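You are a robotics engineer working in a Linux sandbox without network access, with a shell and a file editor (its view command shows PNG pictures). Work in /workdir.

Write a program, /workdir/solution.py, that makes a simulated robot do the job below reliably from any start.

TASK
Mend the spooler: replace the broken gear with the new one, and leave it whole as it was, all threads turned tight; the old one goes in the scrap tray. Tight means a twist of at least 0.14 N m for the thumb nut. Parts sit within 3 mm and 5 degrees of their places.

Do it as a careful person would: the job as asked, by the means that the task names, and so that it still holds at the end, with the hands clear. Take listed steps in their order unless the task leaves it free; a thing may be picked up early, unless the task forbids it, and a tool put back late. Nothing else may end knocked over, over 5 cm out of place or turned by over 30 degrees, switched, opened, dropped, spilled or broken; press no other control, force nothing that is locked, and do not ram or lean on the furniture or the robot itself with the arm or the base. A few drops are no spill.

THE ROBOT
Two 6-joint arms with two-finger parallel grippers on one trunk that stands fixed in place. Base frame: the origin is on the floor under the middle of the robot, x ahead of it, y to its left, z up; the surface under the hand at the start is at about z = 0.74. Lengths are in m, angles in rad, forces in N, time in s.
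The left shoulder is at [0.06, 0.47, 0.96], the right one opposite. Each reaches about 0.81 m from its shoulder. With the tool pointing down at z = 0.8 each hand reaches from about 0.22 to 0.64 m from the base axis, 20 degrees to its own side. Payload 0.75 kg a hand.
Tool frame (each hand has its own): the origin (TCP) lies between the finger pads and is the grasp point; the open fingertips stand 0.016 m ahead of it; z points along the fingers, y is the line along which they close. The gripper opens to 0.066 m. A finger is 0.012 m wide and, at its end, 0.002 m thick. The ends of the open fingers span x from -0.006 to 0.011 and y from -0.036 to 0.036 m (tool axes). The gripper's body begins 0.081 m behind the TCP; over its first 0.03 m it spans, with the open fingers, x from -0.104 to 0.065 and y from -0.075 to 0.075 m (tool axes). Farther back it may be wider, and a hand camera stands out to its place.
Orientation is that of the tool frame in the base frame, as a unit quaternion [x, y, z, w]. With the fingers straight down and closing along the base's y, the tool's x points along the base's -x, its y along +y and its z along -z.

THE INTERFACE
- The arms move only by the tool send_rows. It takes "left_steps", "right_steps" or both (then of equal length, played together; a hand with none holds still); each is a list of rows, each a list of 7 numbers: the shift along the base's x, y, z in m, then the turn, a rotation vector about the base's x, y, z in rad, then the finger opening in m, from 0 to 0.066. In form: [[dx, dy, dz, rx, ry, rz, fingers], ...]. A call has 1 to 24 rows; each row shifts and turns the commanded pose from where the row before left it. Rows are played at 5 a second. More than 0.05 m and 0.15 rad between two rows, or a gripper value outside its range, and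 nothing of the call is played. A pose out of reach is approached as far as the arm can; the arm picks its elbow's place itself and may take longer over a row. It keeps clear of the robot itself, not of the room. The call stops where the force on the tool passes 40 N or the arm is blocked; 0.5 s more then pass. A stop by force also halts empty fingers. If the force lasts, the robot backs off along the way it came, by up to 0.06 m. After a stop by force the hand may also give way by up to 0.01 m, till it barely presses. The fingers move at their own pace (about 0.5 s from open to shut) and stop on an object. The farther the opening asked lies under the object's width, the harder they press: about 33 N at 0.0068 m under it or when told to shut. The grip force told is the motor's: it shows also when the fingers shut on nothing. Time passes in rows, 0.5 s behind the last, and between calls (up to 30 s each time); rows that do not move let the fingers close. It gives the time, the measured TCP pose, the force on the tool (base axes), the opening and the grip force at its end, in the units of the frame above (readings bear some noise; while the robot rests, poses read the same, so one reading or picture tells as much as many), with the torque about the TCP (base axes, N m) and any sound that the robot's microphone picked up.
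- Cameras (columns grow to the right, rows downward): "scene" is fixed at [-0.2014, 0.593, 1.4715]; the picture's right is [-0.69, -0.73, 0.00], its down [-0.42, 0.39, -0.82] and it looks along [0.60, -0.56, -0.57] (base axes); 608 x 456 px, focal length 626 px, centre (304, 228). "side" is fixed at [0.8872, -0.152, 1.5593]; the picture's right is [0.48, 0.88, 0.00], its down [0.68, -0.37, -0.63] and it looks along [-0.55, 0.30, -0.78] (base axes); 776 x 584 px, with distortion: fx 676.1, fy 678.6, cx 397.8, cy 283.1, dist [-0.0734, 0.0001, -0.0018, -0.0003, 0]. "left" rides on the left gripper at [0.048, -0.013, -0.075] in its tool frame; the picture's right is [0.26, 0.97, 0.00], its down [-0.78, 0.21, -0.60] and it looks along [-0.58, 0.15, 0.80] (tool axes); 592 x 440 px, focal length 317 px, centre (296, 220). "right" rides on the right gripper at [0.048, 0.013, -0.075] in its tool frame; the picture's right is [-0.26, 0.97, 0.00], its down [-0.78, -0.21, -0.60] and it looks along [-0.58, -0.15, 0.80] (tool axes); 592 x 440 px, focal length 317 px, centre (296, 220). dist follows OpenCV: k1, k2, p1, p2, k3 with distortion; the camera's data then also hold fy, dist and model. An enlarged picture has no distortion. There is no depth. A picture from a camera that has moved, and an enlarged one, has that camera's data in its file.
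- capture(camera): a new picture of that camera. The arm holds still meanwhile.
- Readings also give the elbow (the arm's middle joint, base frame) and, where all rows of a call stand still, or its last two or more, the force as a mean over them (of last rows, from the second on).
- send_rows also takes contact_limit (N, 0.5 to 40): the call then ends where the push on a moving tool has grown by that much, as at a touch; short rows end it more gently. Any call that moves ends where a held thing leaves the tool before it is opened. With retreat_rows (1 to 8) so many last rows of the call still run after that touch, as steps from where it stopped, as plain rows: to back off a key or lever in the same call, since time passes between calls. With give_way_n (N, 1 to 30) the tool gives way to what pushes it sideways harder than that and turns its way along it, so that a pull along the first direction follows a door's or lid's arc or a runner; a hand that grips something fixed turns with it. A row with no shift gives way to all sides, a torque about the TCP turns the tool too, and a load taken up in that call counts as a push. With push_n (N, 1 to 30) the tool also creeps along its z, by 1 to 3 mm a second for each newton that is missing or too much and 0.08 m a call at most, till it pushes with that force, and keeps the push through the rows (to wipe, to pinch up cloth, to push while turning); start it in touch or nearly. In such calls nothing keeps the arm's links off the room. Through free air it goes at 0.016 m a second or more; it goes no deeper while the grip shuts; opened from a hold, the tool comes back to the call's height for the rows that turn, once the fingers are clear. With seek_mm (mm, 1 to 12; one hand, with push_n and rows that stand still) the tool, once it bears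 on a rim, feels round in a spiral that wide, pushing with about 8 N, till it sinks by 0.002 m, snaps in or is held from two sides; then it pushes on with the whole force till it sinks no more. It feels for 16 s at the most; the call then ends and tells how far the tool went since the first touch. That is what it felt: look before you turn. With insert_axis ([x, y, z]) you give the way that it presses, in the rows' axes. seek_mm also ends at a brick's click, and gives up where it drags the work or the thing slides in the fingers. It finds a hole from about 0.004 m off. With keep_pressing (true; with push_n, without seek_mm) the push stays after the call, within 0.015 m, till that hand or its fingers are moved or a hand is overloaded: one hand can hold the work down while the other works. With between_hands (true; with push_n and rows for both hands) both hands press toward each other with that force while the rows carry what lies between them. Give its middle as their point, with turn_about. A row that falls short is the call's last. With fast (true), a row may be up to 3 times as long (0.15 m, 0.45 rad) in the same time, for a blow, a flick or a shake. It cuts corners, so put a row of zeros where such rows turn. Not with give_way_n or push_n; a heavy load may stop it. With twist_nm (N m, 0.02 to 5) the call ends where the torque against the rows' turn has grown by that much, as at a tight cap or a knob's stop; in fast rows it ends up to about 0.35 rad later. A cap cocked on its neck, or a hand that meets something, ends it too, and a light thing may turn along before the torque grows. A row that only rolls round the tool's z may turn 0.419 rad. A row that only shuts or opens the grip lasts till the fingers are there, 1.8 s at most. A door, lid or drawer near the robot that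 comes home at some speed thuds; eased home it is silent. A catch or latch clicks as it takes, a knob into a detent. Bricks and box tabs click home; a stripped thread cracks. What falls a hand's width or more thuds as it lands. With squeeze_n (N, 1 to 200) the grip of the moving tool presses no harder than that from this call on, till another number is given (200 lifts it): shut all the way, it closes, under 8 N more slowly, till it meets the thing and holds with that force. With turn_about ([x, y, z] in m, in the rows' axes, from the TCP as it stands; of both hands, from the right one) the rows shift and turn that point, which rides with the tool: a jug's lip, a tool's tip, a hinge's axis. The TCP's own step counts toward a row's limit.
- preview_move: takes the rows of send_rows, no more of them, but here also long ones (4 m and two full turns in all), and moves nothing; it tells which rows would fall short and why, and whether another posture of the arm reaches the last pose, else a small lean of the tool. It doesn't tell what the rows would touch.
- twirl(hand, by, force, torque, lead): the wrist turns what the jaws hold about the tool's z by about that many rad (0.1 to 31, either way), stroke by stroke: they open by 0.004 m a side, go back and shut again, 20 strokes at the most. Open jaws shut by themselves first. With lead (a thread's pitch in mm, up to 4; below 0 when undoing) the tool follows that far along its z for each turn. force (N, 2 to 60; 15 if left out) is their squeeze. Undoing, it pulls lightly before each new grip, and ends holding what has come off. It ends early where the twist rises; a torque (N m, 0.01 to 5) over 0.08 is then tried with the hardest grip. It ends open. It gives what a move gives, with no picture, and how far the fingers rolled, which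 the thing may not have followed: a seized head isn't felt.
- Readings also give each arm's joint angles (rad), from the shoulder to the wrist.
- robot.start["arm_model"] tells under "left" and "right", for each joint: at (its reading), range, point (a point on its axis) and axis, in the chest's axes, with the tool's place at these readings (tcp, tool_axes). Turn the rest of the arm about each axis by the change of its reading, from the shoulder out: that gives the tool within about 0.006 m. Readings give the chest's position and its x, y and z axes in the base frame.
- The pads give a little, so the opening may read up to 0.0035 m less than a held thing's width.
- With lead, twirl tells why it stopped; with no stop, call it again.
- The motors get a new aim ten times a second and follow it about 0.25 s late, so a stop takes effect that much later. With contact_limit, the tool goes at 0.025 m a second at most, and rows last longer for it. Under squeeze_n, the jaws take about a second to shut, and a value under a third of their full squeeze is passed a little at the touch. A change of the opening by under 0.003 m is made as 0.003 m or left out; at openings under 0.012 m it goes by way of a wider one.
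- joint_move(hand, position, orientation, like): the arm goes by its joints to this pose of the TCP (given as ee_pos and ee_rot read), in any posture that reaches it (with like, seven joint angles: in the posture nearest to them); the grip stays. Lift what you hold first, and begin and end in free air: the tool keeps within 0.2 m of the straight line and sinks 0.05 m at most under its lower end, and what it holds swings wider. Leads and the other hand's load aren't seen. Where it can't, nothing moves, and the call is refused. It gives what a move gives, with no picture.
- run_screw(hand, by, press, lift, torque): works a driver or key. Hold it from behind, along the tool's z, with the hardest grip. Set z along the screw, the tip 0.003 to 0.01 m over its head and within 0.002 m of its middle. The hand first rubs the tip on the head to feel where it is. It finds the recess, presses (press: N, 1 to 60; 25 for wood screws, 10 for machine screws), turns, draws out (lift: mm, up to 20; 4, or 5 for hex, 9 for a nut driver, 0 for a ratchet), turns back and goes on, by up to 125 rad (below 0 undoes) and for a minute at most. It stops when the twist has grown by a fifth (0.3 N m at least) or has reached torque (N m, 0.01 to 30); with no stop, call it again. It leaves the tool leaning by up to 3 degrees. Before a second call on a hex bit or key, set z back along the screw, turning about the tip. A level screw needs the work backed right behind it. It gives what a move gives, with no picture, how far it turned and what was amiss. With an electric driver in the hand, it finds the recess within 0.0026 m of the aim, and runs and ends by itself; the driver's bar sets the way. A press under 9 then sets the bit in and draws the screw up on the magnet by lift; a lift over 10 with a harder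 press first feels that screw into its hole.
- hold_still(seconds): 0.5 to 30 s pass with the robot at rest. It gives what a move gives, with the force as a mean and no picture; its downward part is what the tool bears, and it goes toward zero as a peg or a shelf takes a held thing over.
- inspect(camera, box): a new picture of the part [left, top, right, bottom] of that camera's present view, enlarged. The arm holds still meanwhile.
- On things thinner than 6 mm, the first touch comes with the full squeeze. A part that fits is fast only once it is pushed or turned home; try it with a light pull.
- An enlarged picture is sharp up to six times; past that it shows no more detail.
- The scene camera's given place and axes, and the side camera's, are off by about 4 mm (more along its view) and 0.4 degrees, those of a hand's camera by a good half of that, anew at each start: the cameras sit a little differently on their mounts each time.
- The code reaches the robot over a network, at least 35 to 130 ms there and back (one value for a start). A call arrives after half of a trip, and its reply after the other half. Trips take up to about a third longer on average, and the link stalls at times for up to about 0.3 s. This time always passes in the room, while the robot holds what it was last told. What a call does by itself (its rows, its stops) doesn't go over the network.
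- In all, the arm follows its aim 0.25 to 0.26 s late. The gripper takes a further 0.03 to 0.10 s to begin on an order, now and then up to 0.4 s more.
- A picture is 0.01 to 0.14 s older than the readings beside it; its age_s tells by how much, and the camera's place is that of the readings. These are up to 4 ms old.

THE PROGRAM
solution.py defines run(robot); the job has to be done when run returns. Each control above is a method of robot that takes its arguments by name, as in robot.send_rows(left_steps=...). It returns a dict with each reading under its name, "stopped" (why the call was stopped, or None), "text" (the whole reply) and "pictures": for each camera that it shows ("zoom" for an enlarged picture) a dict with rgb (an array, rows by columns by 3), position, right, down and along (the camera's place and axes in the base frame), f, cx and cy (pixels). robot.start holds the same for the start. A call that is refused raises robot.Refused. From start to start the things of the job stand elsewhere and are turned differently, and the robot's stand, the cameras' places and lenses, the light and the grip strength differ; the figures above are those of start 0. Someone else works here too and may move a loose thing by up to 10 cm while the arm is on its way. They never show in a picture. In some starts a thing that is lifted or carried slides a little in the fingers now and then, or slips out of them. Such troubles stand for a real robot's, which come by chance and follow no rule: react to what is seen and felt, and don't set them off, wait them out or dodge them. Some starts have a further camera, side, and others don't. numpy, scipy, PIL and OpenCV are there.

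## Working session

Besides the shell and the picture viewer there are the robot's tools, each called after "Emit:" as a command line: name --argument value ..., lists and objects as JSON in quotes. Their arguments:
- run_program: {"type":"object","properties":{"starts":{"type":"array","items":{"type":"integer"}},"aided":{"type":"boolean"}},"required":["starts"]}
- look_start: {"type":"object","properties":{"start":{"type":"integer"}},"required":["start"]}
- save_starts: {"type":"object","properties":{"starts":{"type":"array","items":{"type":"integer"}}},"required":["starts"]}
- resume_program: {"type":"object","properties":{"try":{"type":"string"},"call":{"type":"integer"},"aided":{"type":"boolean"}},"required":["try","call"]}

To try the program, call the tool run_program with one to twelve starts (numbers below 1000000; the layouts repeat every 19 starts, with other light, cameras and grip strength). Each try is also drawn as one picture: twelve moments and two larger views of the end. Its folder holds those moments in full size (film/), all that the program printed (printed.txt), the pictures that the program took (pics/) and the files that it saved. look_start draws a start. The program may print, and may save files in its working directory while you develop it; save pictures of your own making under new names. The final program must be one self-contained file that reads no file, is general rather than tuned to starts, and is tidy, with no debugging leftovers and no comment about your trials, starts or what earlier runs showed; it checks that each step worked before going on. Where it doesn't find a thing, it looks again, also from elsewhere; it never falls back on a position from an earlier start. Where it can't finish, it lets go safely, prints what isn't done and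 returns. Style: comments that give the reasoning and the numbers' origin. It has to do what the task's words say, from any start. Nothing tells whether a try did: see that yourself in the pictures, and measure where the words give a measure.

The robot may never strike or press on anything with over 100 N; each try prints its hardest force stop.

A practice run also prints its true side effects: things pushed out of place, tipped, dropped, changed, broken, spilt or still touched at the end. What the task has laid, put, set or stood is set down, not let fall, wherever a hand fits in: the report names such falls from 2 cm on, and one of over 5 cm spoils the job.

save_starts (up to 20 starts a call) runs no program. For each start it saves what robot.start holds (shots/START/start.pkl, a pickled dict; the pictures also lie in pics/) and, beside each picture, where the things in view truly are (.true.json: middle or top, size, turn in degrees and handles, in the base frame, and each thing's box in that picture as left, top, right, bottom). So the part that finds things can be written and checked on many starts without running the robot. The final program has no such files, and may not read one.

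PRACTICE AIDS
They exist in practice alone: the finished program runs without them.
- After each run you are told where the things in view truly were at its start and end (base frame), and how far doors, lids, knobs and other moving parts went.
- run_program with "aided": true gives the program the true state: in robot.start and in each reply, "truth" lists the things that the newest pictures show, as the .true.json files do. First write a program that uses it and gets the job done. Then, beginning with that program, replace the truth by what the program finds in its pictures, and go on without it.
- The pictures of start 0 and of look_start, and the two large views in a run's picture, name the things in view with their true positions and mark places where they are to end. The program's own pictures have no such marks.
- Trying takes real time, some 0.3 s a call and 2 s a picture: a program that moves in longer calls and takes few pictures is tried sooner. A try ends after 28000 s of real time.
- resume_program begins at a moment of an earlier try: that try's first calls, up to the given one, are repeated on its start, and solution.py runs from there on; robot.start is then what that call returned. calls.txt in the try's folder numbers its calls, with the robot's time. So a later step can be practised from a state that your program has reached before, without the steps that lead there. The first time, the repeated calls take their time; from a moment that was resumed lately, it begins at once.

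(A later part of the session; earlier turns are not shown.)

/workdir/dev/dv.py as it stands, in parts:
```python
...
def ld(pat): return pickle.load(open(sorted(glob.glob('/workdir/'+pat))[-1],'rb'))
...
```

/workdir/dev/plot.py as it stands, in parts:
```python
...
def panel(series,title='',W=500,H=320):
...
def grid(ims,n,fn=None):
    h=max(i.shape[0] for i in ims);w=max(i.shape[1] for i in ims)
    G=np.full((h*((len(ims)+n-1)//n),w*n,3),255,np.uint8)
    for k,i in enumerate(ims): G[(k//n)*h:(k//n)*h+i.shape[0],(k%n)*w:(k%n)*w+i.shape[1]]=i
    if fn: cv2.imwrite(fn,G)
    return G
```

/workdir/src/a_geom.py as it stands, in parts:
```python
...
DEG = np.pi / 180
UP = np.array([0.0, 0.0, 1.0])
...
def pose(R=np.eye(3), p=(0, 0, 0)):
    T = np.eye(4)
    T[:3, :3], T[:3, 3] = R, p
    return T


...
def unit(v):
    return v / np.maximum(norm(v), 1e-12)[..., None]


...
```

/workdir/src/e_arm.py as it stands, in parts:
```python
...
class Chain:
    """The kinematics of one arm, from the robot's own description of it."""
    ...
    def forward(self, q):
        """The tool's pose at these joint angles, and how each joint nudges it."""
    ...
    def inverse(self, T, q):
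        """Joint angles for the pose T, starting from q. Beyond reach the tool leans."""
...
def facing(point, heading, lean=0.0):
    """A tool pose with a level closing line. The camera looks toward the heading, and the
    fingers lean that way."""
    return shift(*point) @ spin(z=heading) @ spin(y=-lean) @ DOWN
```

```bash
cd /workdir; cat > /tmp/p.py <<'E'
from dv import *
ims=[]
for run in ('016_start1','016_start3'):
    L=ld(f'runs/{run}/log.pkl')
    for name in ('near','mid','far'):
        R=[l for l in L if l[0]==name and l[1]=='ramp']
        if not R: continue
        A=np.array([l[3] for l in R])*1e3;Q=np.array([l[4] for l in R])*1e3
        for j in range(6): ims.append(panel([(A[:,j],Q[:,j])],f'{run} {name} j{j}',330,240))
        if run=='016_start1':
            print(name)
            for l in L:
                if l[0]==name and l[1]!='ramp': print(l[1],'%.1f'%l[2],(l[4]*1e3).round(1),((l[3]-l[4])*1e3).round(1),l[5])
grid(ims,6,'/tmp/v.png')
E
dev/py /tmp/p.py
```

```text
near
hold 9.7 [ 0.7  0.8  1.5 -0.2 -2.5 -1.5] [-0.9  5.7 -7.3 -5.3 -2.4  8. ] [ 0.22 -0.18  1.31]
hold 10.5 [ 0.6  1.1  1.9 -0.2 -2.8 -1.6] [-0.8  5.4 -7.7 -5.2 -2.1  8. ] [ 0.34 -0.05  1.08]
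hold 11.3 [ 0.5  1.1  2.3 -0.3 -2.8 -1.6] [-0.7  5.4 -8.1 -5.2 -2.1  8.1] [ 0.05 -0.56  0.89]
hold 62.7 [-0.9  3.5  3.5 -1.1 -7.5  0.9] [ 0.7  3.  -9.4 -4.4  2.6  5.6] [-0.59  0.33  0.34]
hold 64.5 [-0.8  3.6  3.8 -1.  -7.6  0.9] [ 0.5  2.9 -9.6 -4.4  2.7  5.6] [-0.62  0.5   0.54]
grip 65.9 [-1.1  4.1  3.6 -0.7 -6.8  0.7] [ 0.8  2.4 -9.4 -4.8  1.9  5.8] [0.   0.22 0.58]
grip 67.3 [-1.   3.9  4.3 -0.6 -7.4  0.7] [  0.7   2.6 -10.1  -4.8   2.5   5.8] [-0.2  -0.07  0.75]
grip 68.8 [-1.1  4.   4.6 -0.7 -7.5  0.7] [  0.8   2.5 -10.4  -4.8   2.6   5.8] [ 0.23 -0.1   0.3 ]
grip 70.2 [-0.9  4.9  4.1 -1.3 -8.4  1. ] [ 0.7  1.6 -9.9 -4.1  3.5  5.5] [-0.11  0.25  0.33]
jump 71.0 [-1.5 12.7  8.6  5.2 -1.8  1.4] [ 5.2  8.8 -6.4 -4.6  2.9 11. ] [0.3 0.1 1.6]
jump 71.8 [-0.   7.1  4.4 -8.1 -8.   1.4] [ -4.2 -15.6 -18.2  -3.3  -2.9  -1. ] [-0.3 -0.8 -2.1]
jump 72.6 [ 3.7 18.2 13.2 -2.1 -3.8  8.4] [ 0.8  6.3 -9.4  3.9  6.1  5.2] [-0.1  0.1  0.6]
jump 73.5 [  3.4   5.1   5.1 -11.1 -13.4   6.6] [ -8.4 -16.6 -20.5  -1.6   1.3  -7.3] [ 0.7 -0.2 -2.1]
jump 74.3 [  1.4   4.7   4.8  -3.9 -11.1   5.6] [ -1.6   1.8 -10.6  -1.6   6.2   0.9] [-0.7  0.6  0.5]
jump 75.1 [ 5.7 31.1  9.8  1.3 -1.4 16.1] [ 0.4 -0.6 -2.8  2.8  6.1  0. ] [0.2 0.2 0.9]
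jump 75.9 [ 7.3 34.4 13.8  7.4  1.  14.9] [ 0.4  2.1 -3.6 -0.8  6.1  3.6] [0.1 0.2 1.1]
jump 76.7 [11.4 39.3 19.5  7.8  3.6 19.5] [-2.   3.2 -6.1  1.2  5.9  1.4] [-0.1  0.8  0.9]
jump 77.6 [ 7.9 42.5 19.4  2.2  4.5 12.6] [ -3.4 -17.9 -15.7  -0.5  -2.3   1.1] [ 0.1 -0.3 -0.9]
mid
hold 82.0 [ 0.1  1.7 -2.1  0.   0.2  0. ] [  2.8  -1.5 -20.1  -3.1  -1.5  11.7] [-1.82  2.15  0.23]
hold 82.8 [ 0.1  1.7 -2.1  0.  -0.4  0. ] [  2.8  -1.5 -20.   -3.1  -0.9  11.7] [-1.55  2.08  0.44]
hold 83.7 [ 0.2  1.6 -1.9  0.1 -0.3  0.1] [  2.7  -1.4 -20.2  -3.1  -1.   11.7] [-1.9   2.02  0.73]
hold 134.7 [  2.3   2.6 -12.3  -4.4  -4.9   6.5] [ 0.6 -2.4 -9.9  1.3  3.6  5.2] [ 0.09 -0.23  0.77]
hold 136.5 [  2.3   3.  -11.8  -5.2  -5.1   6.8] [  0.6  -2.8 -10.3   2.2   3.8   5. ] [ 0.01 -0.03  0.85]
grip 138.2 [  1.8   3.6 -11.8  -1.2  -4.6   4.6] [  1.   -3.5 -10.3  -1.9   3.3   7.2] [-0.34  0.6   0.48]
grip 139.4 [  2.6   3.6 -11.3  -5.1  -6.4   6.9] [  0.3  -3.4 -10.9   2.1   5.1   4.9] [ 0.   -0.21  0.76]
grip 140.6 [  2.2   4.1 -11.1  -0.8  -2.9   3. ] [  0.7  -3.9 -11.   -2.2   1.6   8.8] [-0.49  0.7   0.47]
grip 141.8 [  2.5   4.2 -10.8   1.   -6.6  11.5] [  0.4  -4.  -11.3  -4.1   5.3   0.3] [-0.04 -0.18  0.54]
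jump 142.6 [  3.2  16.9 -10.4   1.9   0.   11.6] [ 3.7 -1.7 -3.7  1.1  4.7  6.2] [-0.4  0.1  0.5]
jump 143.4 [  0.2  14.3 -11.   -0.8  -7.8   2.7] [ -1.3 -29.1 -19.1  -8.2   0.5   3.1] [ 0.7 -0.2 -2.6]
jump 144.3 [ 10.2  18.4 -10.3   1.1   4.7  18.8] [-2.5 -0.2 -2.2  3.   1.2  0.2] [ 0.6 -0.5  0.7]
jump 145.1 [  2.4  10.1 -15.2  -5.3  -4.6   4.4] [ -4.4 -28.  -16.5  -5.   -3.9   0.1] [ 0.5 -0.8 -1.2]
jump 145.9 [  2.5   9.2 -11.8  -2.8  -7.1   8.2] [  0.4  -9.  -10.3  -0.2   5.8   3.6] [ 0.6 -1.3  0.9]
jump 146.7 [ 9.3 20.7 -3.5  2.8  0.9 21.1] [-0.   3.5 -5.8  3.8  7.4  0.3] [0.4 0.6 0.9]
jump 147.8 [11.2 26.   2.6  6.3  4.3 21.7] [-0.3  4.1 -8.7  2.6  6.4  2.1] [0.  1.6 0.6]
jump 148.6 [11.4 36.7  2.5  9.5 12.4 20.5] [ 1.1 -0.5 -5.4  1.8  0.7  5.6] [-0.8  0.7  1. ]
jump 149.4 [11.2 36.2  3.1  9.3  4.9 20.5] [ -3.5 -18.  -15.6  -5.1   1.   -1.5] [ 1.3 -0.5 -1.1]
far
hold 154.3 [-0.3  1.9 -5.4  0.9  2.3 -0.2] [  1.3  -4.6 -18.9   0.8   5.7   4.1] [-2.85  4.69 -0.27]
hold 155.1 [ 0.2  2.4 -6.4 -0.2  2.6  0.1] [  0.8  -5.1 -18.    1.9   5.4   3.8] [-2.37  4.62 -0.39]
hold 155.9 [ 0.2  2.4 -6.4 -0.2  2.6  0.1] [  0.8  -5.1 -18.    1.9   5.4   3.8] [-2.55  4.59  0.06]
hold 207.8 [ 0.6  2.8  4.3 -1.8 -6.6  0.4] [  0.4  -5.5 -28.7   3.4  14.6   3.5] [ 0.28 -0.01  0.06]
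hold 209.7 [ 0.4  2.2  5.5 -0.9 -7.4  0.3] [  0.5  -4.9 -29.8   2.5  15.3   3.6] [0.12 0.01 0.03]
grip 210.9 [ 0.2  2.6 -2.   2.4  2.3  1.3] [  0.8  -5.3 -22.3  -0.7   5.7   2.5] [-0.69  1.43 -0.22]
grip 212.3 [ 0.2  2.6 -1.6  0.6  0.7  2. ] [  0.8  -5.2 -22.8   1.1   7.3   1.9] [-0.2   0.17  0.29]
grip 213.7 [ 0.7  2.7 -8.2  1.   8.4  2.2] [  0.3  -5.4 -16.1   0.7  -0.4   1.7] [-1.65  3.14  0.18]
grip 215.6 [  0.7   3.6 -12.2  -1.2  10.    2.3] [  0.2  -6.3 -12.1   2.9  -2.    1.5] [ 0.63 -1.07  0.36]
jump 216.4 [ 1.1 10.9 -2.5  8.1  9.3  2. ] [  3.9   1.4 -13.9  -0.4   4.7   7.9] [-0.6 -1.4  0.5]
jump 217.3 [  0.9  10.2 -15.5  -1.2   3.4   3.4] [ -3.9 -27.9 -16.8  -3.2  -1.4  -5.5] [ 1.3 -3.2 -1.3]
jump 218.3 [ 5.6 15.   3.8  7.  11.   7.3] [  0.1   0.3 -18.5   1.9   4.2   3.8] [-1.8  4.9  0. ]
jump 219.1 [  2.1  15.8 -16.8  -5.2   7.4  -2.5] [ -5.9 -36.5 -17.1  -0.3  -6.6  -0.8] [ 0.8 -2.1 -1.3]
jump 219.9 [  1.4  15.4 -17.8   1.    9.4   1.1] [ -0.4 -18.1  -6.6   0.7  -1.4   2.7] [ 1.1  1.1 -0.2]
jump 220.7 [ 7.  20.6 -3.4  6.3 12.6  8. ] [ 0.4  0.7 -8.2  5.   5.   5.4] [0.6 0.6 0.2]
jump 221.6 [ 7.8 25.6  4.  15.3 12.8 14.2] [  1.2   1.7 -12.4  -1.6   7.1   1.7] [-0.9  1.6  1.4]
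jump 222.4 [ 8.1 28.3 15.5 15.6 11.6 15. ] [  2.5   5.  -20.6   0.5  10.8   3.3] [0.4 0.1 0.5]
jump 223.2 [ 8.8 28.5 15.5 12.8  4.3 15.3] [ -3.  -13.2 -30.2  -4.   10.9  -4.2] [ 2.2 -2.9  0.7]
```

View /tmp/v.png

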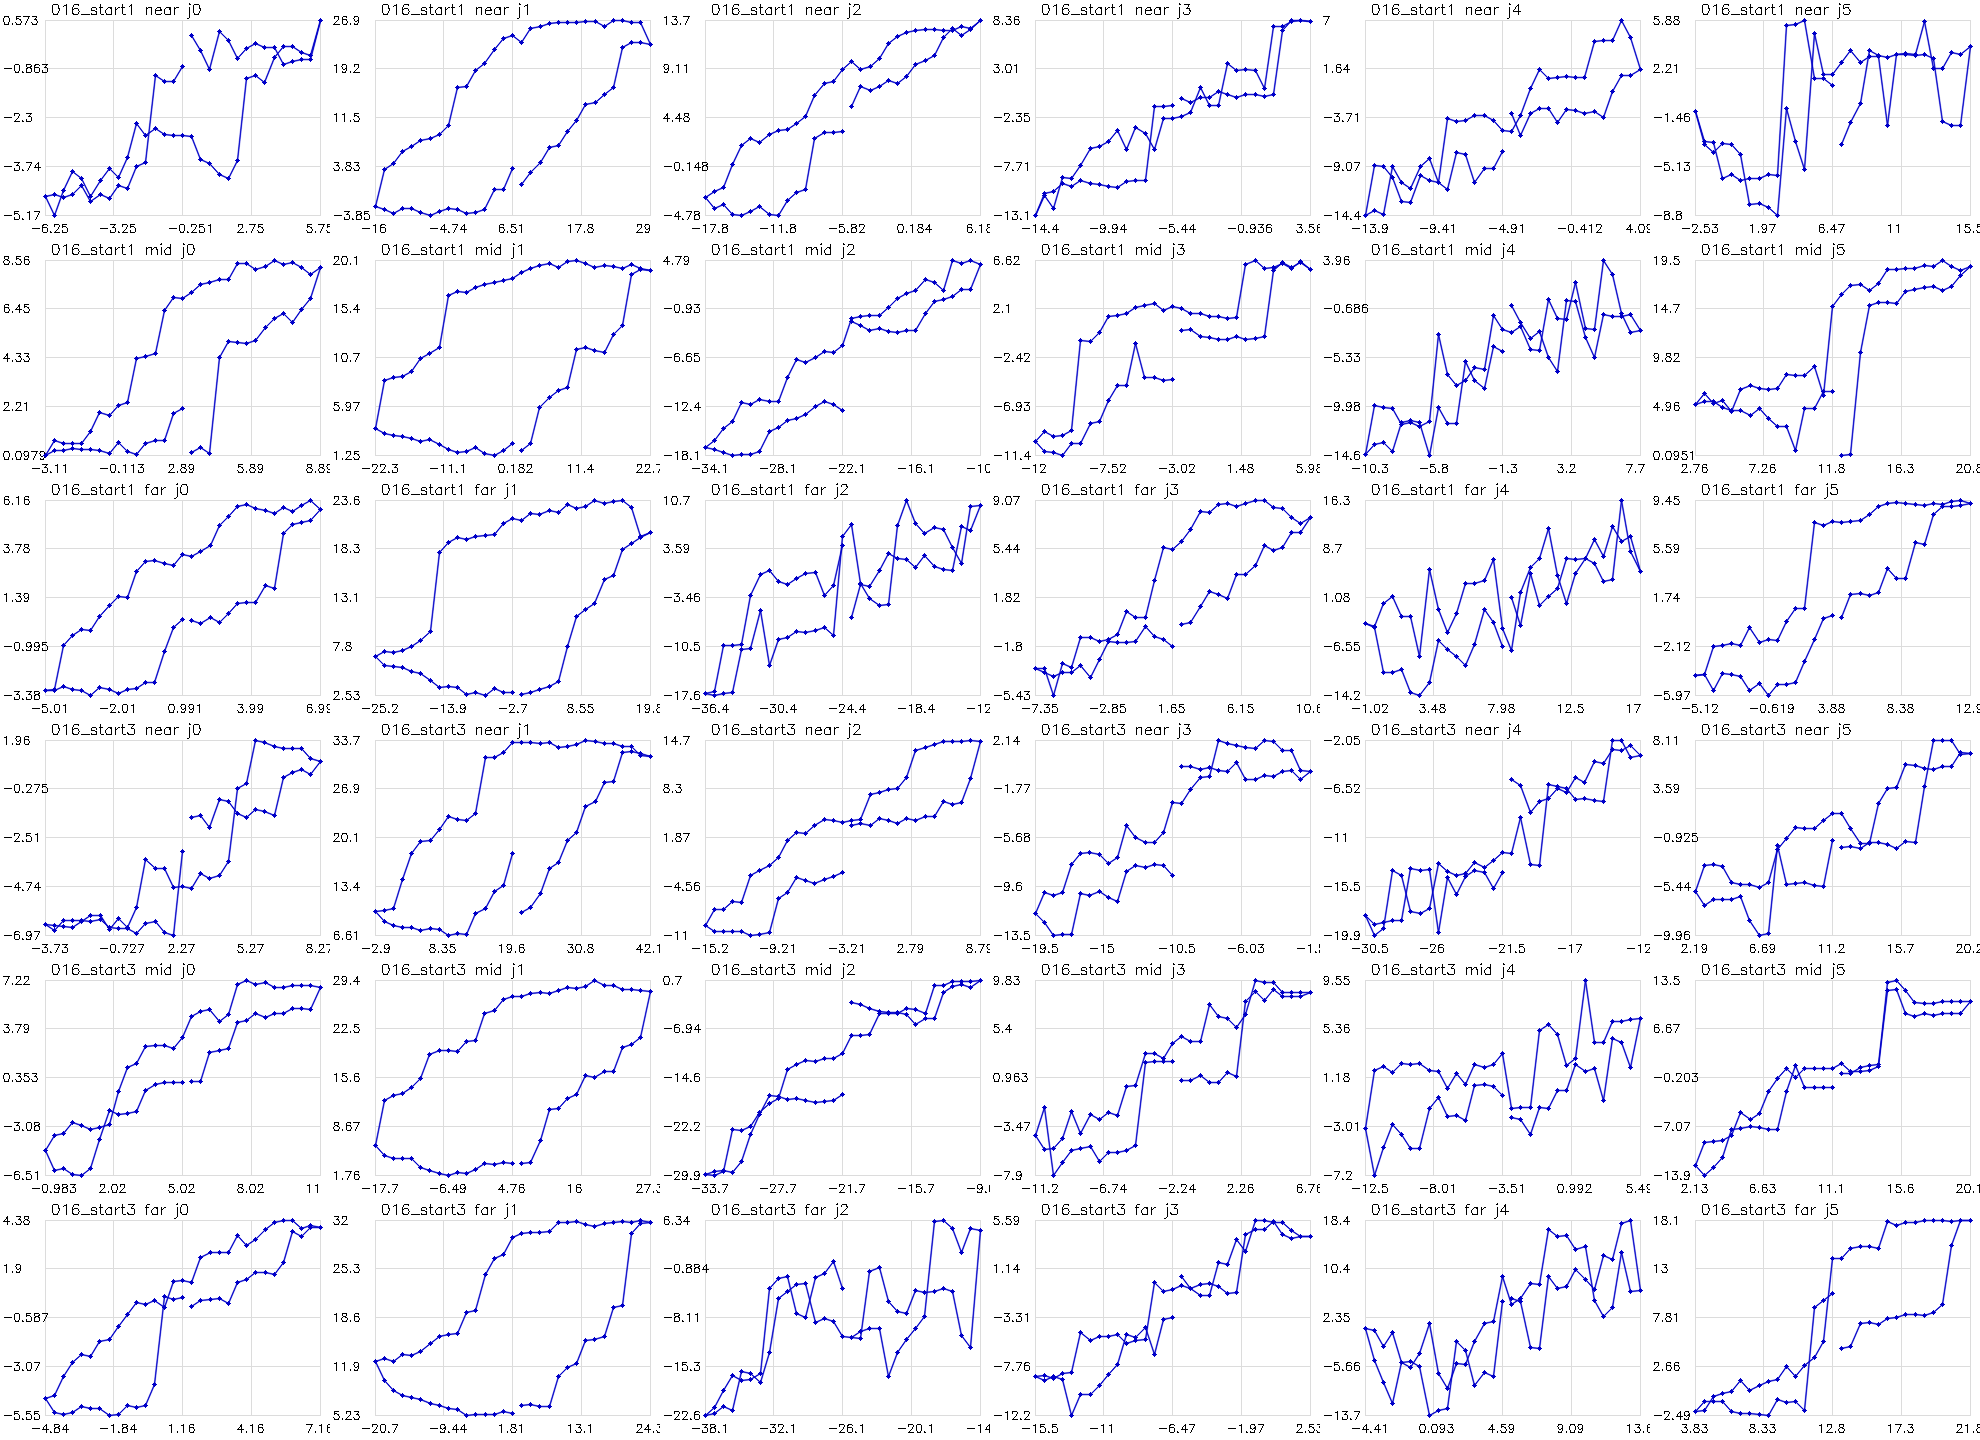

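```bash
cd /workdir; cat > /tmp/p.py <<'E'
from dv import *
exec(open('/workdir/src/e_arm.py').read())
ims=[]
for run,st in (('016_start1',1),('016_start3',3)):
    L=ld(f'runs/{run}/log.pkl');S=ld(f'shots/{st}/start.pkl')
    ch=Chain(S['arm_model']['left'],pose(np.array(S['chest axes']).T,S['chest position']))
    for name,p in (('near',[.33,.33,.87]),('mid',[.36,.14,.87]),('far',[.33,-.03,.87])):
        q=ch.inverse(facing([.33,.2,.98],-90*DEG),ch.rest);q=ch.inverse(facing(p,-90*DEG),q);J=ch.forward(q)[1]
        rad=unit(np.r_[np.array(p)[:2]-ch.points[1][:2],0]);Rm=np.array([rad,np.cross(UP,rad),UP])
        R=[l for l in L if l[0]==name and l[1] in('ramp','hold','grip')]
        A=np.array([l[3] for l in R])@J.T*1e3;Q=np.array([l[4] for l in R])@J.T*1e3
        n=np.arange(len(R))
        for k,nm in enumerate('rad tan z'.split()): ims.append(panel([(n,A[:,:3]@Rm[k]-(A[:,:3]@Rm[k])[0]),(n,Q[:,:3]@Rm[k])],f'{run} {name} {nm}',330,240))
        for k,nm in enumerate('rot-rad rot-tan rot-z'.split()): ims.append(panel([(n,A[:,3:]@Rm[k]-(A[:,3:]@Rm[k])[0]),(n,Q[:,3:]@Rm[k])],f'{run} {name} {nm}',330,240))
        print(name,q)
grid(ims,6,'/tmp/v.png')
E
dev/py /tmp/p.py
```

```text
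near [ 0.478  0.036  2.211 -0.001  0.895 -1.093]
mid [ 0.833  0.431  1.616 -0.001  1.094 -0.739]
far [ 1.075  0.887  0.796 -0.     1.459 -0.496]
near [ 0.479  0.037  2.211 -0.001  0.894 -1.092]
mid [ 0.833  0.432  1.616 -0.001  1.094 -0.738]
far [ 1.076  0.887  0.795 -0.     1.459 -0.496]
```

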